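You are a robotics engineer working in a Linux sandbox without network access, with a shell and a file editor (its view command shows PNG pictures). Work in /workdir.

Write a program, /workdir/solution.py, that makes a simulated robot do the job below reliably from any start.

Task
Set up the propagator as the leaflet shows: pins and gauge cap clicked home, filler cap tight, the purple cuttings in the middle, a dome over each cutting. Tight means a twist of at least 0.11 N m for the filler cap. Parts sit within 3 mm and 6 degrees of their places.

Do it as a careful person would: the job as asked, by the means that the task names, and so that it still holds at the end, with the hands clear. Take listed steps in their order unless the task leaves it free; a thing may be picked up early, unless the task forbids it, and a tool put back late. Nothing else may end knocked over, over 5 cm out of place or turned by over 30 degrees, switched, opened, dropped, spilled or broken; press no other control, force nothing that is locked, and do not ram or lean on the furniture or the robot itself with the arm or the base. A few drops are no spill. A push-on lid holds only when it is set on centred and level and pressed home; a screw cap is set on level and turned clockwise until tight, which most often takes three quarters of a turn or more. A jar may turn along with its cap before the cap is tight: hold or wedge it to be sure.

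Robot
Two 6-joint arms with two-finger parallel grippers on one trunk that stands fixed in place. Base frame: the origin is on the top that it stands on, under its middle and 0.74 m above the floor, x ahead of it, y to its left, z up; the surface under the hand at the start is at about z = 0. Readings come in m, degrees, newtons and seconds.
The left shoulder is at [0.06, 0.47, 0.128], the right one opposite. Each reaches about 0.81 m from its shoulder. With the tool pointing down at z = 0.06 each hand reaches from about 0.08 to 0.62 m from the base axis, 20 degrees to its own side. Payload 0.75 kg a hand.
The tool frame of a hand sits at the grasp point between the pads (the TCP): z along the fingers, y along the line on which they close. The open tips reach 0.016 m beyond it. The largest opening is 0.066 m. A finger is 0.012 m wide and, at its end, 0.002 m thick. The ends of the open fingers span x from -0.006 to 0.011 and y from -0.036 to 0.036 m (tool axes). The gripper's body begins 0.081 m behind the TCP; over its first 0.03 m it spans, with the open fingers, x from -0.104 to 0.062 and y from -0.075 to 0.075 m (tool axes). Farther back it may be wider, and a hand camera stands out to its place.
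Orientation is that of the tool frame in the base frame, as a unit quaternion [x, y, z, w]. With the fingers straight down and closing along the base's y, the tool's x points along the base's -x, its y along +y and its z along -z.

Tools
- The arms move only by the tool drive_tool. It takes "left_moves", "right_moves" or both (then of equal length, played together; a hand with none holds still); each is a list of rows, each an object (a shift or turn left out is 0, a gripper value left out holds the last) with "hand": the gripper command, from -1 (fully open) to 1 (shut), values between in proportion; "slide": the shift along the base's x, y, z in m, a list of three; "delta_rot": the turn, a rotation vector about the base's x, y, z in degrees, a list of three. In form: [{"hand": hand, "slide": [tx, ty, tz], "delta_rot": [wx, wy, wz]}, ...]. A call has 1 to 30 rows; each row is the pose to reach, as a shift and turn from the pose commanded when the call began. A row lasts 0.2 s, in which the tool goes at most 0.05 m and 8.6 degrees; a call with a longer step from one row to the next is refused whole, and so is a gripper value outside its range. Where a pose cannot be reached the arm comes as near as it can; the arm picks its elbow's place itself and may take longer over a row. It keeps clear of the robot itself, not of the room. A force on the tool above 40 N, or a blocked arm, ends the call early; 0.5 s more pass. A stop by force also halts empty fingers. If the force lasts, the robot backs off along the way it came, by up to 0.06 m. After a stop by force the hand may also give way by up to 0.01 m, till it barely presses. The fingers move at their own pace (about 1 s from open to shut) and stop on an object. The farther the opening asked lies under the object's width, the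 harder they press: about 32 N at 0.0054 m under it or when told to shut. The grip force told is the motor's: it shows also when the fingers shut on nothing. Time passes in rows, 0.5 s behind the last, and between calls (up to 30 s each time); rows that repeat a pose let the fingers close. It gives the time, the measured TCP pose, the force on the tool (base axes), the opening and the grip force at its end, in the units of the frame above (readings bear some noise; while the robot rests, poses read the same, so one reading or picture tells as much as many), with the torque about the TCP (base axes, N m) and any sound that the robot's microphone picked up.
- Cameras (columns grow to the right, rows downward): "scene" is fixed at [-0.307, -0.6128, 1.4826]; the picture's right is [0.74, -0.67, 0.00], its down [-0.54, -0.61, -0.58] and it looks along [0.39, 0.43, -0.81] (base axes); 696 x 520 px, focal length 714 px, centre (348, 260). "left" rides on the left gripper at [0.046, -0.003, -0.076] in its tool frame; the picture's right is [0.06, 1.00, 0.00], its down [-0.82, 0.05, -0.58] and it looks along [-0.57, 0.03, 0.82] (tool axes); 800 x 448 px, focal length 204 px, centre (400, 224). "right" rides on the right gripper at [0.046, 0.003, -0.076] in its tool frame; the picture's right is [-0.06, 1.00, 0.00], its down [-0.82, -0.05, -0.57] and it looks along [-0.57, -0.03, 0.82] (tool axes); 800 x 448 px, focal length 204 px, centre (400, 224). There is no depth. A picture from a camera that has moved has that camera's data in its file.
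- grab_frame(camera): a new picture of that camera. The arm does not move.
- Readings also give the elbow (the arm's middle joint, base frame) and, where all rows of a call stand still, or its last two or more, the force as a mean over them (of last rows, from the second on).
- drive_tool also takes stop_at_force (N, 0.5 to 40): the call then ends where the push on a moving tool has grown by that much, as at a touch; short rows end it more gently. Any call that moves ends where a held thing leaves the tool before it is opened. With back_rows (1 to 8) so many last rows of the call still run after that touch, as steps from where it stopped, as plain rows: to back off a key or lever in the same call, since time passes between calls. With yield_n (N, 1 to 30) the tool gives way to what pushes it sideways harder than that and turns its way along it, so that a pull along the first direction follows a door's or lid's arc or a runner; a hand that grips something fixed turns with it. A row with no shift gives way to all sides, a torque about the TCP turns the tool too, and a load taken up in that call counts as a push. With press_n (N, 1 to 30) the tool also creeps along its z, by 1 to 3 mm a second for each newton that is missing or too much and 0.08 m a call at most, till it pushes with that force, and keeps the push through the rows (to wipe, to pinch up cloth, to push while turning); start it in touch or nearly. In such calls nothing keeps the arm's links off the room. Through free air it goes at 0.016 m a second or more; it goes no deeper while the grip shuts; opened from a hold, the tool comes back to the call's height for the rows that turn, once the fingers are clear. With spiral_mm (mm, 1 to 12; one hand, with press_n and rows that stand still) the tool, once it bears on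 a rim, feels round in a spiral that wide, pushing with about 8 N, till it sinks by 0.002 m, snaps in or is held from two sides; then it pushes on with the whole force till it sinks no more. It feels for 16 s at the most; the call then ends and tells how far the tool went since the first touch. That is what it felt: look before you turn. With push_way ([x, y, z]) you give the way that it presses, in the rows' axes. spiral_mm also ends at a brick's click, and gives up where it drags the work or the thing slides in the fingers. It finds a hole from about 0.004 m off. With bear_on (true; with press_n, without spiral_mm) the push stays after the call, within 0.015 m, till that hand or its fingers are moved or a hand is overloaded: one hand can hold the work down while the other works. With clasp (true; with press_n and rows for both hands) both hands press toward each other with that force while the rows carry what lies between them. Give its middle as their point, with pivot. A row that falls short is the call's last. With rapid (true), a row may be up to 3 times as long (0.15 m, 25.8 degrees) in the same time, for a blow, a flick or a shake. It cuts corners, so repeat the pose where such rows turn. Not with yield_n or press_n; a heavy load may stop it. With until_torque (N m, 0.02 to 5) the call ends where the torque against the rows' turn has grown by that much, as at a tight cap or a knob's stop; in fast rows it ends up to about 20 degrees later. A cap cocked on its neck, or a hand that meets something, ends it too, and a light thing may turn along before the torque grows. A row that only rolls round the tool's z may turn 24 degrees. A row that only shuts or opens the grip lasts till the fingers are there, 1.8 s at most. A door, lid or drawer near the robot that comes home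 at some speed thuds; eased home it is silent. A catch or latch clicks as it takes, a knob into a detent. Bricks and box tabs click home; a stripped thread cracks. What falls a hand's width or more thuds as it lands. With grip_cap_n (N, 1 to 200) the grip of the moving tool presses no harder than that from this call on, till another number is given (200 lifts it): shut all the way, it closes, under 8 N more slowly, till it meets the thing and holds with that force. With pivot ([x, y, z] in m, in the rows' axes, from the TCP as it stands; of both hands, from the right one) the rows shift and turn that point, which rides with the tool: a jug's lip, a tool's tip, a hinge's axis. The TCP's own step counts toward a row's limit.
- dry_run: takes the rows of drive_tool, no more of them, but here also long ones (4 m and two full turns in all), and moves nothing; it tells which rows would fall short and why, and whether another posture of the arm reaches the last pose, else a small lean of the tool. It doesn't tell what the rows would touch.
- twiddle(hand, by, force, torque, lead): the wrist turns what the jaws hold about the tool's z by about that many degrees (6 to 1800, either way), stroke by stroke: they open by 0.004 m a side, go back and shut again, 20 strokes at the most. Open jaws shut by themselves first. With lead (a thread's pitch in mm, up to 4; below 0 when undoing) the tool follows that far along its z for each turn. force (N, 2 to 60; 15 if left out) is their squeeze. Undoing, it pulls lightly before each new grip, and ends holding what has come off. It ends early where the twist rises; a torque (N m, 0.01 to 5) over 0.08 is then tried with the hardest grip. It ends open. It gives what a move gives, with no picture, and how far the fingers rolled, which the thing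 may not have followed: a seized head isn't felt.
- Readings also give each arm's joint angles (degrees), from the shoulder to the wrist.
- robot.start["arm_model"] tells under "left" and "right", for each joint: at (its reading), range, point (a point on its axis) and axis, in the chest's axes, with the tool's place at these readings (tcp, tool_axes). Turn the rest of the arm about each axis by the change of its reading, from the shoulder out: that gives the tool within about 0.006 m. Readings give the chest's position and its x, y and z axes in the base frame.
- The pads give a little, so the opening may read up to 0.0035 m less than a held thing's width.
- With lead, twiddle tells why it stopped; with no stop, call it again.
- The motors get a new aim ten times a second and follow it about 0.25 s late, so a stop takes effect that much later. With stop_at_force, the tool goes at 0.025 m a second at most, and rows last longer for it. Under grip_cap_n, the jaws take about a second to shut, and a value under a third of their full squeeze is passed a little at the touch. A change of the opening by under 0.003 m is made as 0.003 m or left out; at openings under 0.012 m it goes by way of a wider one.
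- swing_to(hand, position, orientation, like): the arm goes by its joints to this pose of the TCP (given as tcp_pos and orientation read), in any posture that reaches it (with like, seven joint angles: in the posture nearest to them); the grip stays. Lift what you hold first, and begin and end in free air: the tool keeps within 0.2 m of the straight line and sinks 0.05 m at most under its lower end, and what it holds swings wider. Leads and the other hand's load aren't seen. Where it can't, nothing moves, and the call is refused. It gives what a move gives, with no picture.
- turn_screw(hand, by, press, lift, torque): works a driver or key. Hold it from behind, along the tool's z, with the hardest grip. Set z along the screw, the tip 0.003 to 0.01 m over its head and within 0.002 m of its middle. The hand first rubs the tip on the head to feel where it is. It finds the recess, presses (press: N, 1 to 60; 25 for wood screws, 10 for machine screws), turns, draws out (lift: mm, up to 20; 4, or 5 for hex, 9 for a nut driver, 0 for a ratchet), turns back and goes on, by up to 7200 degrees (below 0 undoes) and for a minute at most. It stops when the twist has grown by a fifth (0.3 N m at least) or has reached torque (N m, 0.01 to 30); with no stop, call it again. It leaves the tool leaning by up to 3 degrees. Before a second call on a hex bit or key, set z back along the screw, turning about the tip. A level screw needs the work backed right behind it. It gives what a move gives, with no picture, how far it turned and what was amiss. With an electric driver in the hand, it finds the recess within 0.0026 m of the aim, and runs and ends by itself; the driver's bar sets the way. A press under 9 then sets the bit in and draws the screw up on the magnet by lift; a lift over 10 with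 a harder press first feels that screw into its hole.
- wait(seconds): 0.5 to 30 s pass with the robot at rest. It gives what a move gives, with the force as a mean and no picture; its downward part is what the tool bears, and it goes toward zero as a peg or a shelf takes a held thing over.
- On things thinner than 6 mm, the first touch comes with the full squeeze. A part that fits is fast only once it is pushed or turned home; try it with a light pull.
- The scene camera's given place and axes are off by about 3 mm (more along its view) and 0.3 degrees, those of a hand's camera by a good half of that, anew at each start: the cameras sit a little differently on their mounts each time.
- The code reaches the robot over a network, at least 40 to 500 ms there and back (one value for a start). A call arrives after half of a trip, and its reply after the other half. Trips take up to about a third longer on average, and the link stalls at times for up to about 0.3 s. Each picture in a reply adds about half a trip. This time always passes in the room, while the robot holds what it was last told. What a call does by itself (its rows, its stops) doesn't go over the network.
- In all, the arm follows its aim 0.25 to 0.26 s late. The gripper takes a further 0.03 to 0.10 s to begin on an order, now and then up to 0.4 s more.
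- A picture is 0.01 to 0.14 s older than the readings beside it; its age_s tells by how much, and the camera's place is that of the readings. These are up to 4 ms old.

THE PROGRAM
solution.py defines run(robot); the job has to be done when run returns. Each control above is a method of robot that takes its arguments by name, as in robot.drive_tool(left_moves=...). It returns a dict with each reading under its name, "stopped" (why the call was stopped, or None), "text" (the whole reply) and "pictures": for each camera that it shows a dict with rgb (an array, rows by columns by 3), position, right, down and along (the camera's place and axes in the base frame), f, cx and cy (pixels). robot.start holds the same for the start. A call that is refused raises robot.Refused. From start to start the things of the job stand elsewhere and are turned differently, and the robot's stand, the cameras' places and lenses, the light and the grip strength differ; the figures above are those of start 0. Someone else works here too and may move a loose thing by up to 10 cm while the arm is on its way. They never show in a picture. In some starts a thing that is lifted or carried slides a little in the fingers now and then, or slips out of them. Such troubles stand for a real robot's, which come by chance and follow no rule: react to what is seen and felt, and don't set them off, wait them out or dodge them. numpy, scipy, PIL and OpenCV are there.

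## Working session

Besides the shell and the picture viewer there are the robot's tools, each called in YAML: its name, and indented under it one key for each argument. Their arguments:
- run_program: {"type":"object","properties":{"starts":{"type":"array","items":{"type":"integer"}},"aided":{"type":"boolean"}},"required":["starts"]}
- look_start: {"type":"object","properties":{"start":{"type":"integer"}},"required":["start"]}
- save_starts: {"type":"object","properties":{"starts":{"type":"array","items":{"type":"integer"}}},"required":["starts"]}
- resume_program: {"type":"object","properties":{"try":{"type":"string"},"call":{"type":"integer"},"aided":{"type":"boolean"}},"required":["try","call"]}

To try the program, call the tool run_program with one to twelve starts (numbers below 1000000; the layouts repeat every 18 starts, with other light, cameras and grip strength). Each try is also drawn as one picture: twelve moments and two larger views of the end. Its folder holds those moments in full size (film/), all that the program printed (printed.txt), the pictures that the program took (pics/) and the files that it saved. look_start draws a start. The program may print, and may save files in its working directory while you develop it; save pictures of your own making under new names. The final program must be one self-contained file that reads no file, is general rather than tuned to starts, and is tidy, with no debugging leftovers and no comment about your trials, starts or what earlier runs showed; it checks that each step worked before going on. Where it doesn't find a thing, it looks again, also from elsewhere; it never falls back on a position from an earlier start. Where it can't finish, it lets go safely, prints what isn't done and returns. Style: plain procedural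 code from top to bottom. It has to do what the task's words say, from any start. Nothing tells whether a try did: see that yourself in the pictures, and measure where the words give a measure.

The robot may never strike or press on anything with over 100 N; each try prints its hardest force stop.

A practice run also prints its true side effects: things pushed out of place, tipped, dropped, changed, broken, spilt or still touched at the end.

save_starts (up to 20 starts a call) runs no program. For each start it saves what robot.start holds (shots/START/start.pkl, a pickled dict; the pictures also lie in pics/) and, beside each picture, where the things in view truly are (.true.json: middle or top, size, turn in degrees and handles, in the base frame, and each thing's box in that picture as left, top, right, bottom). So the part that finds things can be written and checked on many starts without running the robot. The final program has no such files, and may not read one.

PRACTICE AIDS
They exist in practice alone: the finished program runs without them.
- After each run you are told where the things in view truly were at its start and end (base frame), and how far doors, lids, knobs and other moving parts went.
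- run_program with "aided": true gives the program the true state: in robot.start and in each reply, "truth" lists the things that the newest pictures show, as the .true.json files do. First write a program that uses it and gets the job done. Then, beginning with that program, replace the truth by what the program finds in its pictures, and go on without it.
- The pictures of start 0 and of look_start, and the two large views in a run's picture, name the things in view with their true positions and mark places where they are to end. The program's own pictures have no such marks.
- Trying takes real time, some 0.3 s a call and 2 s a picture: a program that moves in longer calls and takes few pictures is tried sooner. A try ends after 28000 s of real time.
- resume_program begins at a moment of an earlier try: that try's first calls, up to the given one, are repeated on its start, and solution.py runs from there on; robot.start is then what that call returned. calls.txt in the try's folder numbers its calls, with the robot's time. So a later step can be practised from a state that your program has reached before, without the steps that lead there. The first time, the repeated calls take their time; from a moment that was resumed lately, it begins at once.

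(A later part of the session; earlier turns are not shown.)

```bash
cd /workdir; cat src/e_plan.py
```

```text
# ---------------------------------------------------------------- planning grasps and ways

PINCH = np.array([3.5, 0, 10]) * MM
TIP = 15.6 * MM
SPARE_OPENING = 14 * MM
# For each kind: the height of the grip on it and its width there (mm), and the squeeze (N).
HOLD = {'deck': (12.5, 19.5, 200), 'pin': (29.5, 16.4, 200), 'filler cap': (13, 31.1, 200), 'tube': (60, 22.5, 20),
        'float': (79, 8.4, 20), 'gauge cap': (42, 21.4, 20), 'pot': (38, 38.6, 15), 'cutting': (44.5, 29.5, 5),
        'dome': (89, 13.5, 15)}
# How far above its final place each kind is lined up before it goes in, once or twice (mm).
GAPS = {'deck': [12], 'pin': [26], 'filler cap': [15], 'tube': [56], 'float': [74], 'gauge cap': [30, 12], 'pot': [30],
        'cutting': [42], 'dome': [78, 16]}
COLLARED = ('pot', 'cutting', 'dome')
# The cost of a grasp in which the camera looks along the part, and so measures it poorly.
POOR_VIEW = {'pin': 3, 'tube': 3, 'float': 4, 'gauge cap': 3, 'cutting': 0.5}
LEANS = [0] + [side * lean for lean in (15, 30, 42, 50, 70, 90, 110, 130) for side in (1, -1)]
MARGINS = np.array([0, 2, 4, 7, 10, 15, 20]) * MM
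# The gripper behind the fingers, as boxes in the tool's axes: x from and to, half width, z from and to (mm).
GRIPPER_BOXES = [(-22, 24, 76, -105, -78), (-35, 35, 32, -235, -88), (20, 63, 12, -93, -71), (-105, -30, 27, -142, -97)]
# Whatever travels keeps above the tallest loose thing, which may have been moved.
TRANSIT = 0.112
FEET = np.array([np.zeros(3), *SHOULDER.values()])
# Near the robot's body a part may have to be taken with less leeway, or even off its middle: leeway, shift and cost.
SQUEEZES = [(6 * MM, 0, 0), (2 * MM, 0, 1.5), (2 * MM, -3.5 * MM, 4), (2 * MM, -7 * MM, 8)]
PARKING = {'left': pose([0.3, 0.58, 0.26], tool_axes(0)), 'right': pose([0.3, -0.47, 0.26], tool_axes(0))}


def gripper_points(opening):
    points = []
    for z in np.r_[15.6:-24:-4, -24:-82:-8]:
        low, high, inner, outer = (np.interp(-z, (-15.6, 39, 54, 82), values) for values in (
            (-1, -22, -27, -15), (8, 21, 28.5, 22), (0, 6, 7.6, 8), (2, 19.7, 23.5, 24)))
        points += [[x, side * (y + opening / MM / 2), z] for x in np.linspace(low, high, 4) for y in (inner, outer)
                   for side in (-1, 1)]
    for x0, x1, half, z0, z1 in GRIPPER_BOXES:
        counts = np.array([x1 - x0, 2 * half, z1 - z0]) // 14 + 2
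        grid = np.indices(counts).reshape(3, -1).T / (counts - 1)
        points += list([x0, -half, z0] + grid[(grid % 1 == 0).any(1)] * [x1 - x0, 2 * half, z1 - z0])
    return np.array(points) * MM


def cells(points):
    return (np.clip(np.round((points[..., 0] - TABLE_X[0]) / CELL).astype(int), 0, len(TABLE_X) - 1),
            np.clip(np.round((points[..., 1] - TABLE_Y[0]) / CELL).astype(int), 0, len(TABLE_Y) - 1))


def height_maps(without=None):
    """The heights of everything on the table, widened by each of the margins."""
    heights = world['room'].astype(np.float32)
    for part in world['parts']:
        if part is without or part['hand']:
            continue
        own, frame = np.zeros_like(heights), part_pose(part)
        for solid in SOLIDS[part['kind']] + CLEAR_SOLIDS.get(part['kind'], []):
            points = apply(frame, solid_points(solid))
            outline = cv2.convexHull(np.column_stack(cells(points)[::-1]).astype(np.int32))
            if solid[0] != 'hole':
                own = np.maximum(own, cv2.fillConvexPoly(np.zeros_like(own), outline, float(points[:, 2].max())))
            elif part['kind'] == 'trough':
                cv2.fillConvexPoly(own, outline, float(points[:, 2].min()))
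        heights = np.maximum(heights, own)
    discs = [np.hypot(*np.ogrid[-n:n + 1, -n:n + 1]) <= n + 0.3 for n in np.round(MARGINS / CELL).astype(int)]
    return np.array([cv2.dilate(heights, disc.astype(np.uint8)) for disc in discs])


def clearance(maps, points, slack=1.0):
    """The widest margin that these points keep; below zero, how deep they would be in something."""
    rows, columns = cells(points)
    depth = (maps[:, rows, columns] + MARGINS[:, None] * slack - points[:, 2]).max(1)
    return MARGINS[depth <= 0].max() if depth[0] <= 0 else -depth[0]


def comfortable(joints):
    return (joints is not None and (abs(joints - JOINT_RANGE.mean(0)) < np.ptp(JOINT_RANGE, axis=0) / 2 - 5 * DEG).all()
            and joints[2] > 39 * DEG and abs(joints[3]) < 100 * DEG and joints[4] > 15 * DEG)


def route(hand, goal):
    """Legs of joint readings to a pose: straight up, across at the lowest clear height, and straight down."""
    start, maps = tool_pose(hand), height_maps()
    held = [part for part in world['parts'] if part['hand'] == hand]
    points = np.vstack([gripper_points(world['reply'][hand + '_width'])]
                       + [apply(own_pose(part), hull_points(part['kind'])) for part in held])
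    near = norm(twist_to(start, goal) * [1, 1, 0, 0.1, 0.1, 0.1]) < 0.02
    best = -np.inf, None
    hang = max(tool[2, 3] - apply(tool, points)[:, 2].min() for tool in (start, goal))
    for height in np.arange(0.02 if near else TRANSIT + hang, 0.32, 0.015):
        up, down = (straight(hand, tool, shifted(tool, UP * max(height - tool[2, 3], 0))) for tool in (start, goal))
        across = np.linspace(up[-1], down[-1], int(abs(up[-1] - down[-1]).max() / 0.04) + 2)
        room = min(clearance(maps, apply(true_tool(hand, joints), points)) for joints in across)
        if room > best[0]:
            best = room, [leg for leg in (up, across, down[::-1]) if abs(leg[0] - leg[-1]).max() > 1e-4]
        if room >= (4 * MM if near else 15 * MM):
            break
    return best[1]


def towards_body(tool, by):
    ways = (FEET - tool[:3, 3]) * [1, 1, 0]
    return shifted(tool, by * unit(min(ways, key=norm)))


def can_go(hand, goal, leeway=6 * MM):
    """Whether the arm would get to a pose without meeting the robot's own body, even this much nearer to it."""
    try:
        legs = route(hand, towards_body(goal, leeway))
        tools = [chain(hand, leg[row])[0] for leg in legs for row in np.linspace(0, len(leg) - 1, 8).astype(int)]
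        return not tools or 'short' not in call('dry_run', **rows_for(hand, tools))['text']
    except Setback:
        return False


def travel(hand, goal):
    legs = route(hand, goal)
    if legs:
        follow(hand, legs)
    if not world['arms'][hand]['sure']:
        regain_aim(hand)
        move(hand, goal)
    require(tool_pose(hand)[2, 3] < goal[2, 3] + 2 * BLOCKED, f'something is in the way of the {hand} hand')


def make_way_for(hand):
    other = HANDS[hand == 'left']
    if norm(tool_pose(other)[:3, 3] - PARKING[other][:3, 3]) > 0.05:
        travel(other, PARKING[other])


def squared(part):
    """The part's pose, turned about its axis so that its y is level when it lies and its x is ahead when it stands."""
    frame = part_pose(part)
    if part['kind'] == 'deck':
        return frame
    axis = frame[:3, 2]
    side = unit(np.cross(axis, [1, 0, 0]) if axis[2] > 0.85 else np.cross(UP, axis))
    return pose(frame[:3, 3], np.column_stack([np.cross(side, axis), side, axis]))


def grasp(kind, yaw, lean):
    """The tool's pose in the frame of the part that it holds. On a short collar, a leaning hand grips higher and
    nearer to the low corner of its fingertips."""
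    slant = np.sin(lean * DEG) * (kind in COLLARED)
    pinch = PINCH * [0.3 if kind == 'filler cap' else 1, 1, 1] + [3 * MM * slant, 0, 0]
    return pose(UP * (HOLD[kind][0] * MM + 3 * MM * min(abs(slant), 0.5)), tool_axes(yaw, lean)) @ pose(-pinch)


def off_the_table(kind, tool):
    """The tool's pose, raised as far as the open fingertips need."""
    half = (HOLD[kind][1] * MM + SPARE_OPENING) / 2
    corners = [[x * MM, y, TIP] for x in (-1, 8) for y in (-half, half)]
    return shifted(tool, UP * max(0.8 * MM - apply(tool, corners)[:, 2].min(), 0))


def ways_to_hold(kind, frame, maps, lift, screwing=False):
    """For each (hand, lean): the grasps on a part at this pose with their costs, the cheapest first.
    Grasps like those that were tried in vain cost more, and so do those that hide a dome's pot from the camera."""
    points = gripper_points(HOLD[kind][1] * MM + SPARE_OPENING)
    slack = ramp(points[:, 2], 0.0, -0.05)
    yaws = (90, -90) if kind == 'deck' else range(-180, 180, 15) if frame[2, 2] > 0.85 else (0, 180, 15, -15, 165, -165)
    ways = {}
    for lean in (0,) if kind == 'deck' or screwing else LEANS:
        for yaw in (45, -135) if screwing else yaws:
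            ideal = frame @ grasp(kind, yaw, lean)
            if ideal[2, 2] > -0.6 or kind in COLLARED and abs(lean) > 90:
                continue
            tool = off_the_table(kind, ideal)
            room = clearance(maps, apply(tool, points), slack)
            cost = np.interp(room / MM, (-30, -0.1, 0, 2, 4, 7, 10, 15), (60, 20, 12, 6, 3, 1.2, 0.5, 0))
            cost += (np.arccos(-tool[2, 2]) / (40 * DEG)) ** 2 + 5 * abs(tool[2, 1]) + 4 * ramp(norm(tool - ideal), 0.003, 0.006)
            cost += POOR_VIEW.get(kind, 0) * np.interp(lean, (-90, -50, -15, 0, 15, 30), (0, 1, 1, 0.4, 0.2, 0))
            cost += 5 * (kind == 'dome' and frame[2, 3] > 0.05) * ramp(abs(lean), 30, 42)
            cost += 1.5 * sum(norm(twist_to(tool, tried) * [10, 10, 10, 1, 1, 1]) < 0.5 for tried in world['tried'])
            for hand in HANDS:
                low, high = (joints_for(hand, shifted(tool, UP * height)) for height in (0, lift))
                if comfortable(low) and comfortable(high) and not (screwing and low[5] > 70 * DEG):
                    strain = ramp(low[4], 40 * DEG, 15 * DEG) + 2 * ramp(high[2], 55 * DEG, 39 * DEG) + 0.1 * abs(low[5])
                    style = hand, yaw if kind == 'deck' else lean
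                    ways.setdefault(style, []).append((cost + strain, yaw, lean))
    return {style: sorted(found) for style, found in ways.items()}


def cheapest(takes, puts):
    return min([(takes[style][0][0] + puts[style][0][0], style) for style in takes if takes[style] and puts.get(style)],
               default=(np.inf, None))


def resting_places(part, maps):
    """Poses on free spots of the table, where a part can wait for another grasp."""
    kind = part['kind']
    tilt = 0 if part_pose(part)[2, 2] > 0.85 else TILTS[kind][-1]
    stances = [(tilt, yaw * DEG) for yaw in range(0, 360, 30) if tilt] + [(0, 0.0)] * (kind == 'dome' or not tilt)
    free = ndimage.distance_transform_edt(maps[0] < 1 * MM) * CELL
    reach = np.hypot(TABLE_X[:, None] - SHOULDER['left'][0], abs(TABLE_Y) + SHOULDER['left'][1])
    merit = np.minimum(free, 0.07) - 0.25 * np.maximum(reach - 0.56, 0)
    merit[free < (HEIGHT[kind] / 2 if tilt else RADIUS[kind]) + 10 * MM] = -1
    for foot, keep_off in zip(FEET, (0.15, 0.2, 0.2)):
        merit[np.hypot(TABLE_X[:, None] - foot[0], TABLE_Y - foot[1]) < keep_off] = -1
    merit[(TABLE_X < 0.09) | (TABLE_X > 0.48)] = merit[:, (TABLE_Y < -0.2) | (TABLE_Y > 0.55)] = -1
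    places = []
    for _ in range(6):
        i, j = np.unravel_index(merit.argmax(), merit.shape)
        if merit[i, j] > -1:
            places += [resting(kind, *stance, (TABLE_X[i], TABLE_Y[j])) for stance in stances]
        merit[np.hypot(TABLE_X[:, None] - TABLE_X[i], TABLE_Y - TABLE_Y[j]) < 0.05] = -1
    return places


def try_grasp(hand, tool):
    """The least shift off the robot's body with which the arm gets to a pose, and its cost; or None."""
    def works(leeway, shift, _):
        return can_go(hand, tool, leeway + shift)

    if works(*SQUEEZES[0]):
        return SQUEEZES[0][1:]
    if works(*SQUEEZES[-1]):
        return next((squeeze for squeeze in SQUEEZES[1:-1] if works(*squeeze)), SQUEEZES[-1])[1:]


def plan_transfer(part, goal):
    """How to move a part: (hand, grasp, the tool's pose for setting it down, a resting place or None for the goal)."""
    kind, frame, maps = part['kind'], squared(part), height_maps(part)
    takes = ways_to_hold(kind, frame, maps, 0.07 if kind == 'cutting' else 0.04)
    puts = ways_to_hold(kind, goal, maps, (GAPS[kind][0] + 5) * MM, kind == 'filler cap')
    targets, shifts = [(0.0, None, puts)], {}
    stable = kind != 'deck' and (kind != 'float' or frame[2, 2] < 0.85)
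    for _ in range(300):
        if stable and len(targets) == 1 and cheapest(takes, puts)[0] > 4:
            for place in resting_places(part, maps):
                ways = ways_to_hold(kind, place, maps, 0.04)
                targets.append((3 + cheapest(ways, puts)[0], place, ways))
        extra, place, ways = min(targets, key=lambda target: target[0] + cheapest(takes, target[2])[0])
        cost, style = cheapest(takes, ways)
        if not extra + cost < 50:
            break
        hand, (cost, yaw, lean) = style[0], takes[style][0]
        make_way_for(hand)
        take = frame @ grasp(kind, yaw, lean)
        put = (goal if place is None else place) @ grasp(kind, *ways[style][0][1:])
        if (hand, yaw, lean) not in shifts:
            takes[style].pop(0)
            squeeze = try_grasp(hand, off_the_table(kind, take))
            if squeeze:
                shifts[hand, yaw, lean] = squeeze[0]
                takes[style] = sorted(takes[style] + [(cost + squeeze[1], yaw, lean)])
        elif can_go(hand, off_the_table(kind, put)):
            world['tried'] += [take, put]
            return hand, inverse(frame) @ towards_body(take, shifts[hand, yaw, lean]), put, place
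        else:
            ways[style].pop(0)
    raise Setback(f'there is no clear grasp on the {kind}')
```

```bash
cd /workdir; cat src/f_job.py
```

```text
# ---------------------------------------------------------------- looking round

# The tool's x, y, z, yaw and lean for a round of pictures of the whole table.
SURVEY = {
    'right': [(0.25, 0, 0.22, 90, 15), (0.3, -0.05, 0.2, 45, 20), (0.27, -0.05, 0.24, 0, 0), (0.15, -0.14, 0.22, 0, -10),
              (0.12, -0.22, 0.18, 75, 0), (0.18, -0.2, 0.2, 120, 0), (0.33, -0.25, 0.2, 90, 0), (0.48, -0.2, 0.19, 150, 0),
              (0.42, -0.08, 0.2, 70, 15), (0.38, -0.14, 0.2, 0, 0), (0.46, -0.2, 0.2, 0, 15), (0.42, -0.3, 0.2, -20, 10)],
    'left': [(0.27, 0.2, 0.2, 0, 0), (0.16, 0.2, 0.22, 0, -10), (0.2, 0.17, 0.2, -90, 0), (0.32, 0.1, 0.18, -60, 15),
             (0.38, 0.2, 0.22, 0, 0), (0.46, 0.22, 0.2, 0, 15), (0.36, 0.3, 0.2, -100, 0), (0.1, 0.2, 0.18, 0, 0),
             (0.14, 0.24, 0.18, -180, 0), (0.26, 0.33, 0.18, -140, -10), (0.3, 0.45, 0.22, -90, 0),
             (0.28, 0.6, 0.18, -90, 0), (0.45, 0.6, 0.18, -90, 0), (0.43, 0.5, 0.22, 0, 0), (0.28, 0.52, 0.22, 0, 0),
             (0.35, 0.5, 0.2, 80, 0)]}


def pictures_from(hand, tools):
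    views = []
    make_way_for(hand)
    grip(hand, MAX_OPENING)
    for tool in tools:
        while clearance(height_maps(), apply(tool, gripper_points(MAX_OPENING))) < 20 * MM and tool[2, 3] < 0.3:
            tool = shifted(tool, UP * 0.02)
        try:
            travel(hand, tool)
        except Setback:
            pass
        views.append(look(hand))
        world['open view'][hand] = views[-1]
    return views


def survey(turned=0):
    return [view for hand, stations in SURVEY.items() for view in pictures_from(
        hand, [pose((x, y, z), tool_axes(yaw + turned, lean)) for x, y, z, yaw, lean in stations])]


def look_around(spot):
    """Pictures of one spot from four sides, as far as the nearer arm gets there."""
    hand, stations = min(HANDS, key=lambda hand: norm(spot - SHOULDER[hand])), []
    height = 0.17 + np.clip(spot[2] - 0.06, 0, 0.05)
    ways = [turn(UP * bearing * DEG)[:, 0] for bearing in range(0, 360, 30)]
    around = spot + np.mgrid[-1:2:2, -1:2:2, -1:2:2].reshape(3, -1).T * 0.015
    for offset, yaw in [(reach * way, yaw) for reach in (0.05, 0.1, 0.16) for way in ways for yaw in range(0, 360, 30)]:
        tool = pose([*(spot + offset)[:2], height], tool_axes(yaw))
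        joints = joints_for(hand, tool)
        if comfortable(joints) and min(norm((tool[:3, 3] - foot)[:2]) for foot in (SHOULDER[hand], 0)) > 0.17:
            view = dict(world['open view'][hand], joints=joints)
            camera = camera_pose(view)
            if sample(view['free'], project(view, camera, around)[0]).all():
                stations.append((camera[:2, 3] - spot[:2], joints[5], tool))
    chosen = {min(range(len(stations)), key=lambda k: norm(stations[k][0] - 0.13 * way[:2]) + 0.01 * abs(stations[k][1]))
              for way in ways[::3] if stations}
    return pictures_from(hand, [stations[k][2] for k in sorted(chosen, key=lambda k: stations[k][1])])


def sight(view, part, *doubts, least=0.5, caution=0.05):
    """Find a part in a view, allowing in turn for each of these doubts about its pose. The best fit is kept, but one
    that needs the larger doubts has to be better by the caution. Returns None if too little of the part is in view."""
    if len(part_edges(part, view)['pixels']) < (30 if part['kind'] == 'deck' else 15):
        return None
    start, best, slots = remember(), (least, None), part['slots']
    for k, sigma in enumerate(doubts[:1] + doubts):
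        handicap = 0.05 * k + (caution - 0.05) * (k > 1)
        if best[0] > 0.95 - handicap:
            break
        loosen(slots, sigma)
        spread = world['cov'][np.ix_(slots, slots)] + 1e-10 * np.eye(6)
        share, change = match(view, part, rough=k > 0) or 0, (world['mean'] - start[0])[slots]
        merit = share - handicap - 0.01 * max(change @ np.linalg.solve(spread, change) - 9, 0)
        if merit > best[0]:
            best = merit, remember()
        recall(start)
    if best[1]:
        recall(best[1])
    return bool(best[1])


def forget(part):
    world['parts'] = [other for other in world['parts'] if other is not part]


def still_there(part, views):
    nearest, memory = clearest_views(part, views, 3), remember()
    shares = [match(view, part, least=2) for view in nearest]
    recall(memory)
    shares = [share for share in shares if share is not None]
    return len(shares) < 2 or max(shares) > 0.35


def search(site, suspect=None, turned=0):
    """Look again: round the last known place of a part that gave trouble, or else all over the table.
    A part that has slipped out may also have dropped into its site."""
    kind, spot = site[0], middle(suspect) if suspect else None
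    views = look_around(spot) if suspect else survey(turned)
    for part in world['parts']:
        if part is suspect or not part['done'] and (not suspect or norm(middle(part) - spot) < 0.15) \
                and not still_there(part, views):
            forget(part)
    known = len(world['parts'])
    hints = [(kind, part_pose(suspect), doubt(2, 2, 3, 3))] if suspect else []
    for height in (0, FIT[kind][2]) if placed('deck') else ():
        hints.append((kind, shifted(site_pose(site), UP * height * MM), doubt(1, 2, 3, 1)))
    find_parts(views, missing_kinds(), spot, hints)
    for part in world['parts'][known:]:
        for view in clearest_views(part, views, 4):
            begin_view(view)
            match(view, part, (2, 1.5), least=0.5)
        around = np.hypot(TABLE_X[:, None] - middle(part)[0], TABLE_Y - middle(part)[1]) < RADIUS[part['kind']] + 15 * MM
        world['room'][around] = np.minimum(world['room'][around], RACK_HEIGHT * in_rack(part['kind'], own_pose(part)))


def find_base():
    """If the trough has been lost from sight: find it, or the deck on it, at its new place."""
    if world['base lost']:
        base = (placed('deck') + placed('trough'))[0]
        old, views = part_pose(base), look_around(middle(base))
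        guesses = [(base['kind'], old, doubt(1, 0.05, 0.1, 0.3))] + sightings(views, [base['kind']], middle(base), old[2, 3])
        quality, frame = max([try_sighting(*guess, views) for guess in guesses if guess[1][:3, 0] @ old[:3, 0] > 0],
                             key=lambda entry: entry[0])
        require(quality > 0.3, 'the trough is not to be seen')
        set_part(base, frame, doubt(2, 0.05, 0.1, 1))
        watch_base(clearest_views(base, views, 1)[0])


# ---------------------------------------------------------------- taking and setting down

# For each kind (mm): how well it is lined up, how far above its final place it counts as in, and where it is let go.
FIT = {'deck': (1.0, 3.5, 0.5), 'pin': (0.6, 17.5, 9), 'filler cap': (0.7, 8, 3), 'tube': (0.6, 47, 1.5),
       'float': (0.8, 65, 2), 'gauge cap': (0.6, 6.5, 3), 'pot': (1.5, 6, 1), 'cutting': (1.5, 8, 3), 'dome': (0.9, 5.5, 1)}
# How far a part may be seen from its final place: sideways and upwards (mm), and in tilt (degrees).
LIMITS = np.array([2.5, 2.5, 5])
# The rise in torque over that of the free thread at which the filler cap counts as tight (N m).
TIGHT = 0.16


def placed(kind):
    return [part for part in of_kind(kind) if part['done']]


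def site_pose(site):
    """Where the leaflet wants a part: on the trough for the deck, and on the deck for everything else."""
    return part_pose(placed('trough' if site[0] == 'deck' else 'deck')[0]) @ seat(site)


def watch_base(view):
    """Measure the trough again, or the deck once that is on it; all that is in place goes along with it."""
    base = (placed('deck') + placed('trough'))[0]
    doubts = doubt(0.3, 0.05, 0.02, 0.1), doubt(1.5, 0.5, 0.05, 0.5), doubt(5, 0.1, 0.05, 2)
    world['base lost'] = sight(view, base, *doubts, least=0.33 if base['kind'] == 'deck' else 0.6) is False
    require(not world['base lost'], 'the trough has moved')
    for part in world['parts']:
        if part['done'] and part is not base:
            frame = site_pose(part['site']) if 'site' in part else shifted(part_pose(base), -UP * base['site'][2] * MM)
            set_part(part, frame, doubt(0.5, 0.5, 0.5, 1))


def grip_doubt(part, across, along, pivot):
    """How a held part may be off: across the pads and along its own axis (mm), and pivoted between them (degrees)."""
    held = own_pose(part)
    turns = jacobian(apply(held, UP * HOLD[part['kind']][0] * MM), np.eye(3), held[:3, 3])
    shifts = np.column_stack([np.diag([across, across / 3, across]), held[:3, 2] * along]) * MM
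    return np.hstack([np.vstack([shifts, 0 * shifts]), turns * [across * 0.7, pivot, across * 0.7] * DEG])


def sight_held(view, part):
    """Measure a held part. It is slow to be thought to have shifted, unless it has met something."""
    doubts = [grip_doubt(part, *sizes) for sizes in ((0.1, 0.1, 0.2), (0.7, 2.5, 6), (1.5, 6, 18))]
    return sight(view, part, *doubts, least=0.3, caution=0.05 if part['caught'] else 0.2)


def leaf_pixel(view, part):
    return project(view, camera_pose(view), apply(pose_in_view(part, view), UP * 0.07))[0]


def leaves_in_hand(view, part, half):
    """A patch of the picture around the leaves of a held cutting, bright where they are."""
    image = cv2.GaussianBlur(likeness(view, 'leaf'), (0, 0), 2)
    return cv2.getRectSubPix(image, (2 * half, 2 * half), leaf_pixel(view, part).tolist())


def follow_leaves(view, part):
    """Little of a cutting's plug shows in the fingers, so its leaves tell whether it has moved.
    The plug's outline then tells how much of that is a slide, and how much a pivot between the pads."""
    fits = cv2.matchTemplate(leaves_in_hand(view, part, 85), part['leaves'], cv2.TM_CCOEFF_NORMED)
    _, fit, _, corner = cv2.minMaxLoc(fits)
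    shift, held, tried = np.array(corner) - 30, part['frame'], []
    row, pinch = leaf_pixel(view, part)[1] + shift[1], pose(apply(held, UP * HOLD['cutting'][0] * MM))
    for slide, pivot in [(slide, pivot) for slide in range(-4, 8) for pivot in range(-16, 17)]:
        part['frame'] = pinch @ pose(axes=turn([0, pivot * DEG, 0])) @ inverse(pinch) @ held @ pose(-slide * MM * UP)
        miss = abs(leaf_pixel(view, part)[1] - row)
        if miss < 2.5 and fit > 0.55 and abs(shift[0]) < 10:
            edges = part_edges(part, view)
            outline = contrast(view, edges, edges['pixels']).sum() / (len(edges['pixels']) + 10)
            tried.append((outline - 0.025 * abs(slide) - 0.018 * abs(pivot) - 0.01 * miss ** 2, len(tried), part['frame']))
    part['frame'] = max(tried)[2] if tried else held
    return bool(tried)


def still_gripping(part):
    return world['reply'][part['hand'] + '_width'] > HOLD[part['kind']][1] * MM / 2


def check_held(view, part):
    require(still_gripping(part), f'the {part["kind"]} has slipped out')
    seen = follow_leaves(view, part) if part['kind'] == 'cutting' else sight_held(view, part) is not False
    require(seen, f'the {part["kind"]} has shifted in the fingers')


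def take_hold(hand, part, take):
    kind = part['kind']
    _, width, squeeze = HOLD[kind]
    tilted = part_pose(part)[2, 2] < 0.85
    doubts = [doubt(across, 0.05, 0.05, across * (2 if tilted else 0.3)) for across in (0.5, 4)]

    def tool():
        return off_the_table(kind, squared(part) @ take)

    def is_there(least):
        view = look(hand)
        seen = sight(view, part, *doubts, least=least)
        return leaf_shares(part, [view]).max() > (least if seen else 0.7) if kind == 'cutting' else seen

    hover = apply(part_pose(part), hull_points(kind))[:, 2].max() - apply(tool(), UP * TIP)[2] + 15 * MM
    grip(hand, width * MM + SPARE_OPENING)
    travel(hand, shifted(tool(), UP * hover))
    require(is_there(0.5), f'the {kind} is not where it was')
    settle(hand, shifted(tool(), UP * (hover - 8 * MM)), 2 * MM, (0, 0))
    require(descend(hand, shifted(tool(), UP * 2.5 * MM)), f'the fingers do not get down to the {kind}')
    require(is_there(0.4), f'the {kind} has moved')
    for higher in (0, 2 * MM):
        grip(hand, width * MM + SPARE_OPENING)
        settle(hand, shifted(tool(), UP * higher), 1.3 * MM, [0] * 6, upright=1)
        if world['reply'][hand + '_wrist_force'][2] > 15:
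            move(hand, shifted(tool_pose(hand), UP * 1 * MM), free=False)
        excess = grip(hand, 0, squeeze) / MM - width
        if excess < 2:
            break
    require(-(10 if kind == 'cutting' else 4.5) < excess < 2, f'the fingers missed the {kind}')
    held = inverse(tool_pose(hand)) @ part_pose(part)
    part.update(origin=(part_pose(part), tool_pose(hand)), caught=False)
    set_part(part, shifted(held, [0, -apply(held, UP * HOLD[kind][0] * MM)[1], 0]), np.zeros(6), hand)
    loosen(part['slots'], grip_doubt(part, 0.6, 0.3, 2))
    if kind == 'cutting':
        part['leaves'] = leaves_in_hand(look(hand), part, 55)


def pick(hand, part, take):
    take_hold(hand, part, take)
    rise(hand, 0.04 if in_rack(part['kind'], part['origin'][0]) else 0.025, 0.01)
    require(still_gripping(part), f'the {part["kind"]} has slipped out')
    if part['kind'] not in ('float', 'cutting'):
        check_held(look(hand), part)


def holding_at(part, frame, axes):
    """The tool's pose, turned about like these axes, that brings a held part to this pose."""
    held = own_pose(part)
    if part['kind'] == 'deck':
        return frame @ inverse(held)
    axes = turn(np.cross(axes @ held[:3, 2], frame[:3, 2])) @ axes
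    return pose(frame[:3, 3] - axes @ held[:3, 3], axes)


def let_go(hand, part, frame):
    kind = part['kind']
    grip(hand, HOLD[kind][1] * MM + SPARE_OPENING)
    set_part(part, frame, doubt(0.7, 0.5, 1, 0.5))
    rise(hand, apply(frame, hull_points(kind))[:, 2].max() - apply(tool_pose(hand), UP * TIP)[2] + 30 * MM, 0.01)


def set_aside(hand, part, place, put):
    """Set the held part down on the table, or back in its rack."""
    gap = 0.035 if in_rack(part['kind'], place) else 0.012
    travel(hand, shifted(holding_at(part, place, put[:3, :3]), UP * gap))
    view = look(hand)
    require(still_gripping(part), f'the {part["kind"]} has slipped out')
    if part['kind'] != 'cutting':
        sight_held(view, part)
    refine(view, [other for other in world['parts'] if not other['hand'] and not other['done']], 0.25)
    put = off_the_table(part['kind'], holding_at(part, place, put[:3, :3]))
    settle(hand, shifted(put, UP * (gap - 6 * MM)), 1 * MM)
    descend(hand, put)
    let_go(hand, part, place)


# ---------------------------------------------------------------- putting together

def watch_both(hand, part):
    view = look(hand)
    check_held(view, part)
    if placed('deck'):
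        watch_base(view)


def is_in(part, site):
    off = inverse(site_pose(site)) @ part_pose(part)
    return norm(off[:2, 3]) < 3.5 * MM and off[2, 3] < FIT[part['kind']][1] * MM and off[2, 2] > np.cos(8 * DEG)


def line_up(hand, part, site, put, offset):
    """Hold the part at this offset from its final place, and correct by eye until it is there."""
    within = FIT[part['kind']][0] * MM
    for attempt in range(5):
        watch_both(hand, part)
        tool = shifted(holding_at(part, site_pose(site), put[:3, :3]), offset)
        off = site_pose(site)[:3, 3] + offset - part_pose(part)[:3, 3]
        turned = norm(twist_to(tool_pose(hand), tool)[3:]) / (0.5 if site[0] == 'deck' else 2)
        if norm(off[:2]) < within * (1 + 0.2 * attempt) and abs(off[2]) < 3.5 * MM and turned < DEG:
            return
        settle(hand, tool, 0.9 * within, (4, 2, 0.5, -1))


def lower(hand, part, site, put, offset):
    descend(hand, shifted(holding_at(part, site_pose(site), put[:3, :3]), offset))


def insert(hand, part, site, put):
    """Bring the held part into its site, as far as it goes without force. If it catches, lift it and try again,
    also a little to each side: first along the camera's line of sight, where the eye is least sure."""
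    kind = part['kind']
    _, inside, release = np.array(FIT[kind]) * MM
    gaps = np.array(GAPS[kind]) * MM
    if kind == 'deck':
        travel(hand, shifted(put, UP * 0.08 - put[:3, 0] * 0.035))
        watch_base(look(hand))
    travel(hand, shifted(holding_at(part, site_pose(site), put[:3, :3]), UP * (gaps[0] + 8 * MM)))
    for gap in gaps[:-1]:
        line_up(hand, part, site, put, UP * gap)
        lower(hand, part, site, put, UP * (gaps[-1] + 2 * MM))
    across = 1.7 * MM * unit(put[:3, 1] * [1, 1, 0])
    along = np.cross(UP, across)
    for aside in (0 * UP, 0 * UP, along, -along, across, -across):
        line_up(hand, part, site, put, UP * gaps[-1] + aside)
        lower(hand, part, site, put, UP * max(release, inside - 5 * MM) + aside)
        watch_both(hand, part)
        if is_in(part, site):
            if inside - 5 * MM > release:
                lower(hand, part, site, put, UP * release + aside)
            if part_pose(part)[2, 3] < site_pose(site)[2, 3] + release + 7 * MM:
                return
        part['caught'] = True
        rise(hand, site_pose(site)[2, 3] + gaps[-1] + 2 * MM - part_pose(part)[2, 3], 0.01)
    raise Setback(f'the {kind} does not go in')


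def screw_tight(hand, part, site):
    """Turn the cap down in quarter turns that keep clear of the pin, until the torque has risen well over the goal.
    A push from above holds the trough on the table."""
    home, torques = holding_at(part, site_pose(site), tool_pose(hand)[:3, :3]), []
    for _ in range(14):
        push(hand, shifted(home, UP * (tool_pose(hand)[2, 3] - home[2, 3] - 1 * MM)), 5)
        for _ in range(9):
            torques.append(roll(hand, 10 * DEG))
            if len(torques) > 1 and min(torques[-2:]) > np.clip(np.percentile(torques, 30), 0.05, 0.15) + TIGHT:
                print(f'the filler cap is tight: {torques[-1]:.2f} N m after {10 * len(torques)} degrees')
                return
        move(hand, tool_pose(hand), free=False)
        grip(hand, HOLD['filler cap'][1] * MM + 8 * MM)
        settle(hand, shifted(home, UP * max(tool_pose(hand)[2, 3] - home[2, 3], 0)), 1 * MM)
        require(grip(hand, 0) > 0.025, 'the filler cap has come off')
    let_go(hand, part, site_pose(site))
    raise Setback('the filler cap does not get tight')


def fingertips_over(part, last_hand):
    """The hand and the tool's pose with which the shut fingertips rest on top of a part."""
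    kind, maps = part['kind'], height_maps(part)
    top = shifted(squared(part), UP * (HEIGHT[kind] - HOLD[kind][0] * MM + TIP - PINCH[2]))
    ways = [(cost + abs(lean) / 15 + (hand != last_hand), hand, yaw, lean)
            for (hand, _), found in ways_to_hold(kind, top, maps, 0.02).items() for cost, yaw, lean in found[:2]]
    for _, hand, yaw, lean in sorted(ways):
        make_way_for(hand)
        if can_go(hand, top @ grasp(kind, yaw, lean)):
            return hand, top[:3, :3] @ tool_axes(yaw, lean)
    raise Setback(f'no hand gets to the {kind}')


def click_home(hand, part, site):
    """Push on the part's top with the shut fingertips, harder and harder until it snaps in."""
    hand, axes = fingertips_over(part, hand)

    def touching(frame):
        return pose(apply(frame, UP * HEIGHT[part['kind']]) - axes @ [PINCH[0], 0, TIP], axes)

    grip(hand, 0)
    travel(hand, shifted(touching(part_pose(part)), UP * 0.02))
    watch_base(look(hand))
    above = max(part_pose(part)[2, 3] - site_pose(site)[2, 3], 0) + 5 * MM
    settle(hand, shifted(touching(site_pose(site)), UP * above), 1 * MM, (3, 1.5, 0))
    move(hand, touching(site_pose(site)), 0.004, free=False)
    try:
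        for force in range(6, 40, 5):
            if not world['snapped']:
                push(hand, touching(site_pose(site)), force)
    except Setback:
        pass
    set_part(part, site_pose(site), doubt(0.7, 0.5, 1, 0.5))
    rise(hand, 0.03)
    return hand


def sits_right(part, site):
    off = inverse(site_pose(site)) @ part_pose(part)
    return (np.array([norm(off[:2, 3]) / MM, abs(off[2, 3]) / MM, np.arccos(min(off[2, 2], 1)) / DEG]) < LIMITS).all()


def inspect(hand, part, site):
    """See that a part which has been let go is in its place. From above, a cutting shows only its leaves."""
    grip(hand, MAX_OPENING)
    view = look(hand)
    if placed('deck'):
        watch_base(view)
    if part['kind'] == 'cutting':
        seen = leaf_shares(part, [view])[0 if part['purple'] else 1] > 0.5
    else:
        seen = sight(view, part, doubt(0.3, 0.5, 0.3, 0.2), doubt(0.7, 4, 1.5, 0.5), doubt(4, 4, 5, 2), least=0.4)
    require(seen and sits_right(part, site), f'the {part["kind"]} does not sit right')


def bring(part, site):
    """One go at a part. Returns whether it is in its place, or has only been set aside for another grasp."""
    kind, clicks = part['kind'], part['kind'] in ('pin', 'gauge cap')
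    if not clicks and kind != 'filler cap' and sits_right(part, site):
        return True
    hand, take, put, place = plan_transfer(part, shifted(site_pose(site), UP * FIT[kind][2] * MM))
    if kind == 'filler cap' and is_in(part, site):
        take_hold(hand, part, inverse(squared(part)) @ put)
    elif not (clicks and is_in(part, site)):
        pick(hand, part, take)
        if place is not None:
            set_aside(hand, part, place, put)
            return False
        world['snapped'] = False
        insert(hand, part, site, put)
    if kind == 'filler cap':
        screw_tight(hand, part, site)
    if part['hand']:
        let_go(hand, part, part_pose(part) if clicks else site_pose(site))
    for _ in range(2):
        if clicks and not world['snapped']:
            hand = click_home(hand, part, site)
    inspect(hand, part, site)
    if clicks and not world['snapped']:
        print(f'the {kind} is pressed right down, but no snap was heard')
    return True


def way_back(part):
    """Where a held part can be put back, and the tool's pose for that: where it came from, but a cutting on the table."""
    hand, maps = part['hand'], height_maps()
    if part['kind'] == 'cutting' and part_pose(part)[2, 2] > 0.85:
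        for place in resting_places(part, maps):
            for yaw in (0, 45, -45, 90, -90):
                put = holding_at(part, place, turn(UP * yaw * DEG) @ tool_pose(hand)[:3, :3])
                if (comfortable(joints_for(hand, put)) and clearance(maps, apply(put, gripper_points(0.05))) > 5 * MM
                        and can_go(hand, put)):
                    return place, put
    return part['origin']


def free_hands():
    """Put back whatever is still held, and lift both hands clear."""
    for part in [part for part in world['parts'] if part['hand']]:
        try:
            require(still_gripping(part), 'it has slipped out')
            set_aside(part['hand'], part, *way_back(part))
        except Setback:
            set_part(part, part_pose(part), doubt(5, 5, 5, 5))
    for hand in HANDS:
        if tool_pose(hand)[2, 3] < 0.2:
            grip(hand, min(world['reply'][hand + '_width'] + 8 * MM, MAX_OPENING))
            rise(hand, 0.06, 0.01)


def install(site, suspect=None):
    """Bring a part to its site, starting over after each setback. Returns whether it is there."""
    kind, searches, known = site[0], 0, len(of_kind(site[0]))
    world.update(tried=[], snapped=False)
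    for _ in range(16):
        try:
            if suspect:
                free_hands()
                find_base()
                search(site, suspect)
                suspect = None
            parts = [part for part in of_kind(kind) if not part['done'] and part['purple'] == ('purple' in site)]
            if not parts or len(of_kind(kind)) < known:
                if searches == 2:
                    break
                searches += 1
                search(site, turned=25 * searches)
                continue
            suspect = min(parts, key=lambda part: norm(middle(part) - site_pose(site)[:3, 3]))
            if bring(suspect, site):
                suspect.update(done=True, site=site)
                return True
            suspect = None
        except MISHAPS as trouble:
            print(f'{trouble}; trying again')
    return False


# The leaflet's steps: the kind of part, its place along the deck and the height of its foot (mm).
SITES = ([('deck', 0, 52)] + [('pin', x, -6.2) for x in PIN_X]
         + [('filler cap', NECK_X, 15.5), ('tube', TUBE_X, -36.2), ('float', TUBE_X, -34.2), ('gauge cap', TUBE_X, 27.8)]
         + [('pot', x, -10.2) for x in POT_X]
         + [('cutting', x, -8.2, colour) for x, colour in zip(POT_X, ('green', 'purple', 'purple', 'green'))]
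         + [('dome', x, 18.6) for x in POT_X])


def prepare(robot):
    """Look over the table until the deck and the trough are found, and the arms' errors come out believable."""
    for turned in (0, 25, -25):
        reset_world()
        world.update(robot=robot, room=np.zeros((len(TABLE_X), len(TABLE_Y))))
        call('wait', seconds=0.5)
        for hand in HANDS:
            regain_aim(hand)
        understand(survey(turned))
        found = of_kind('deck') and of_kind('trough')
        if found and all((abs(arm_values(hand, FLEX)) <= 4.5 * ARM_SIGMA[FLEX]).all() for hand in HANDS):
            break
    require(found, 'the deck and the trough are not to be found')
    of_kind('trough')[0]['done'] = True


def open_sites():
    return [site for site in SITES if not any(part.get('site') == site and part['done'] for part in world['parts'])]


def assemble():
    for site in open_sites():
        require(install(site), f'the {site[0]} cannot be put in its place')


def check_domes():
    """The domes stand loose and close together, so see that none was disturbed by a later one."""
    views = look_around(middle(placed('deck')[0]) + UP * 0.04)
    for dome in [dome for dome in placed('dome') if not still_there(dome, views)]:
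        dome['done'] = False
        require(install(dome['site'], dome), 'a dome has come off its pot')


def withdraw():
    for step in (free_hands, lambda: make_way_for('left'), lambda: make_way_for('right')):
        try:
            step()
        except MISHAPS as trouble:
            print(trouble)


def run(robot):
    try:
        prepare(robot)
        assemble()
        check_domes()
    except MISHAPS as trouble:
        print(trouble)
    withdraw()
    print('not done: ' + ', '.join(site[0] for site in open_sites()) if open_sites() else 'the propagator is set up')
```

```bash
cd /workdir; cat dev/trace.py; cat dev/shim.py; cat sm.sh o.sh
```

```text
def pp(p):
    F=part_pose(p);return '%s@%s'%(p['kind'],np.round(middle(p)*1e3).astype(int))+(' ax%s'%np.round(F[:3,2],2) if F[2,2]<.99 else '')
def wrap(name,before=None,after=None):
    f=globals()[name]
    def g(*a,**k):
        if before: before(*a,**k)
        r=f(*a,**k)
        if after: after(r,*a,**k)
        return r
    globals()[name]=g
def now(): return CALL0+len(LOG)-1
def toolstr(T): return 'yaw%d tilt%d'%(np.arctan2(-T[0,1],T[1,1])/DEG,np.arccos(-T[2,2])/DEG)
SH=[]
_m2=match
def match(view,part=None,*a,**k):
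    s=_m2(view,part,*a,**k);SH.append(-1 if s is None else round(float(s),2));return s
def s0(view,part,*a,**k): SH.clear();s0.p=own_pose(part)
def s1(r,view,part,*a,**k):
    d=twist_to(s0.p,own_pose(part));VIEWS[view['n']][1]=snapshot()
    if VERBOSE or not r or max(SH+[0])<.6 or norm(d[:3])>.0015 or norm(d[3:])>2*DEG: say('  v%d'%view['n'],'held' if part['hand'] else 'see',part['kind'],SH,'' if r else 'UNSEEN' if r is None else 'FAIL',np.round(d[:3]*1e3,1),np.round(d[3:]/DEG,1))
wrap('sight',s0,s1)
wrap('understand',None,lambda r,v:say('PARTS',*['%s q%.2f;'%(pp(p),p['quality']) for p in world['parts']],'MISSING',missing_kinds()))
wrap('end_share',None,lambda r,*a:say('end_share',r))
wrap('search',lambda *a,**k:say('SEARCH',now(),'v%d'%len(VIEWS),a[0],k),lambda r,*a,**k:say('  after search',[pp(p) for p in world['parts'] if p['kind']==a[0]],missing_kinds()))
wrap('plan_transfer',None,lambda r,p,g:say('PLAN',now(),'v%d'%len(VIEWS),pp(p),r[0],'take',toolstr(squared(p)@r[1]),'put',toolstr(r[2]),'via %s'%np.round(r[3][:3,3],3) if r[3] is not None else ''))
wrap('grip',None,lambda r,h,w,*a:say('  shut',r*1e3,world['reply'][h+'_grip_force']) if w==0 else 0)
wrap('lower',None,lambda r,h,p,s,put,gap:say('  lower',np.round(gap*1e3),'off',(inverse(site_pose(s))@part_pose(p))[:3,3]*1e3))
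wrap('line_up',None,lambda r,h,p,s,put,gap:say('  lined',now(),'v%d'%(len(VIEWS)-1),(inverse(site_pose(s))@part_pose(p))[:3,3]*1e3))
def mf(p,s):
    o=inverse(site_pose(s))@part_pose(p);return np.array([norm(o[:2,3])*1e3,o[2,3]*1e3,np.arccos(min(o[2,2],1))/DEG])
wrap('inspect',None,lambda r,h,p,s:say('  MISFIT',now(),'v%d'%(len(VIEWS)-1),p['kind'],mf(p,s),leaf_shares(p,[VIEWS[-1][0]]) if p['kind']=='cutting' else ''))
wrap('descend',None,lambda r,h,t:r or say('  BLOCKED',now(),world['reply'][h+'_wrist_force']))
def lv0(view,part): lv0.F=part['frame'];lv0.m=cv2.minMaxLoc(cv2.matchTemplate(leaves_in_hand(view,part,85),part['leaves'],cv2.TM_CCOEFF_NORMED));VIEWS[view['n']][1]=snapshot()
def lv(r,view,part):
    d=twist_to(lv0.F,part['frame'])
    if VERBOSE or not r or norm(d[:3])>.0025: say('  v%d leaves'%view['n'],r,lv0.m[1],np.array(lv0.m[3])-30,d[:3]*1e3,d[4]/DEG)
wrap('follow_leaves',lv0,lv)
wrap('push',None,lambda r,h,t,f:say('  push',now(),f,world['reply'][h+'_wrist_force'],(tool_pose(h)[:3,3]-t[:3,3])*1e3,toolstr(tool_pose(h))))
wrap('install',lambda s,*a:(checkpoint(s),say('== INSTALL',s)))
MOVES=[]
_print=print
def print(*a):
    say('!!',now(),'v%d'%(len(VIEWS)-1),*a)
    if sys.exc_info()[0] not in (None,Setback): say(traceback.format_exc())
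import sys
wrap('still_there',None,lambda r,p,v:p['done'] and say('  still',p['kind'],r,SH[-3:]))
TQ=[]
wrap('roll',None,lambda r,*a:TQ.append(r))
wrap('screw_tight',None,lambda r,*a:say('  screwed',len(TQ),np.round(np.percentile(TQ,30),2),TQ[-6:]))
RESUME=None
VERBOSE=0
STOP=None
def run(robot):
    global CALL0
    LOG.append(('start',{},{}));t=time.process_time()
    try:
        if RESUME:
            CALL0=RESUME[1];world.update(pickle.loads(pickle.load(open(glob.glob('/workdir/runs/%s*/dev.pkl'%RESUME[0])[0],'rb'))['cps'][CALL0]))
            world.update(robot=robot,reply=robot.start,cache={},snapped=False,room=world['room']*1e-3);world['base lost']=False;world.setdefault('tried',[]);call('wait',seconds=.5)
        else: prepare(robot)
        if STOP: del SITES[STOP:]
        assemble();STOP or check_domes();withdraw();_print('ALL DONE')
    except Setback as e: print(e);withdraw()
    except Exception: say(traceback.format_exc());_print(traceback.format_exc()[-120:])
    checkpoint('end');say('cpu',time.process_time()-t);dump()
import glob

def legcheck(r,hand,goal):
    if r is None or not CHECKLEGS: return
    maps=height_maps();pts=np.vstack([gripper_points(world['reply'][hand+'_width'])]+[apply(own_pose(p),hull_points(p['kind'])) for p in world['parts'] if p['hand']==hand])
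    c=[min(clearance(maps,apply(true_tool(hand,j),pts),0.) for j in leg[1:]) for leg in r]
    if c and min(c)<0: say('  LEG',now(),hand,np.array(c)*1e3)
CHECKLEGS=0
_travel=travel
def travel(hand,goal):
    global CHECKLEGS
    CHECKLEGS=1
    try: _travel(hand,goal)
    finally: CHECKLEGS=0
wrap('route',None,legcheck)


# ======== dev shim
import pickle, time, traceback, os
LOG=[];OUT=[]
def say(*a): OUT.append(' '.join(str(np.round(x,2)) if isinstance(x,(np.ndarray,float)) else str(x) for x in a))
np.set_printoptions(suppress=True,linewidth=200)
_call=call
def call(name,**kw):
    try: r=_call(name,**kw)
    except Setback as e: say('   REFUSED',str(e)[:200]);raise
    rr={k:v for k,v in r.items() if k!='pictures'}
    LOG.append((name,kw,rr))
    extra=[l for l in r['text'].split('\n') if l and not l.startswith(('time','left_','right_','chest','left joints','right joints','taken','every row is in','stops so far'))]
    if extra: say('   [%d %s]'%(CALL0+len(LOG)-1,name),' | '.join(extra)[:330])
    return r
CALL0=0
VIEWS=[]
def snapshot(): return pickle.dumps({k:v for k,v in world.items() if k not in('robot','cache','room','reply','views','maps','open view')})
_look=look
def look(hand):
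    v=_look(hand);close_view();v['n']=len(VIEWS);VIEWS.append([v,None,CALL0+len(LOG)-1]);return v
def close_view(): pass
_match=match
QUIET=[0]
def match(view,part=None,*a,**k):
    s=_match(view,part,*a,**k)
    if not QUIET[0] and 'n' in view and view['n']<len(VIEWS) and VIEWS[view['n']][0] is view: VIEWS[view['n']][1]=snapshot()
    return s
def quiet(name):
    f=globals()[name]
    def g(*a,**k):
        QUIET[0]+=1;t=time.process_time()
        try: return f(*a,**k)
        finally: QUIET[0]-=1;say('cpu',name,time.process_time()-t) if not QUIET[0] else 0
    globals()[name]=g
for n in ('understand','find_parts'): quiet(n)
def checkpoint(tag):
    n=CALL0+len(LOG)-1;say('CHECKPOINT',tag,n)
    w={k:v for k,v in world.items() if k not in('robot','cache','reply','views','maps')};w['open view']={h:dict(v,rgb=None) for h,v in w['open view'].items()};w['room']=None if w['room'] is None else (w['room']*1e3).astype(np.int16)
    CPS[n]=pickle.dumps(w)
CPS={}
def dump():
    vs=[(dict(v,rgb=cv2.imencode('.jpg',v['rgb'][:,:,::-1],[1,98,cv2.IMWRITE_JPEG_SAMPLING_FACTOR,cv2.IMWRITE_JPEG_SAMPLING_FACTOR_444])[1],free=cv2.imencode('.png',v['free'])[1]),s,n) for v,s,n in VIEWS]
    pickle.dump(dict(log=LOG,views=vs,cps=CPS,moves=MOVES),open('dev.pkl','wb'));open('out.txt','w').write('\n'.join(OUT)+'\n')
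def fix_racked():
    for p in world['parts']:
        F=own_pose(p)
        if p['kind']=='cutting' and not p['done'] and F[2,2]>.9: set_part(p,pose([*F[:2,3],.005*(abs(F[1,3]-.43)<.01)]),doubt(1,.3,1,1))
#!/bin/bash
# sm.sh RUN : one-screen summary of each start of a run
for d in /workdir/runs/$1*/; do echo "#### $(basename $d) $(grep -c '^== INSTALL' $d/out.txt) sites; last: $(grep '^== INSTALL' $d/out.txt | tail -1 | cut -c11-40) $(grep -o "MISSING.*" $d/out.txt | head -1) $(grep '^cpu' $d/out.txt | tail -1)"; grep "^!!\|REFUSED\|Error\|drive_tool\]\|swing_to\]\|BLOCKED\|LEG" $d/out.txt | grep -v "heard: snap$" | cut -c1-${W:-130} | head -${2:-8}; done
#!/bin/bash
# o.sh RUN [first line] [count]
cat /workdir/runs/$1*/out.txt | grep -v "^PARTS\|^CHECK\|^cpu\|^end_sh\|^    \+[~^a-z]" | cut -c1-${W:-330} | tail -n +${2:-1} | head -${3:-110}
```

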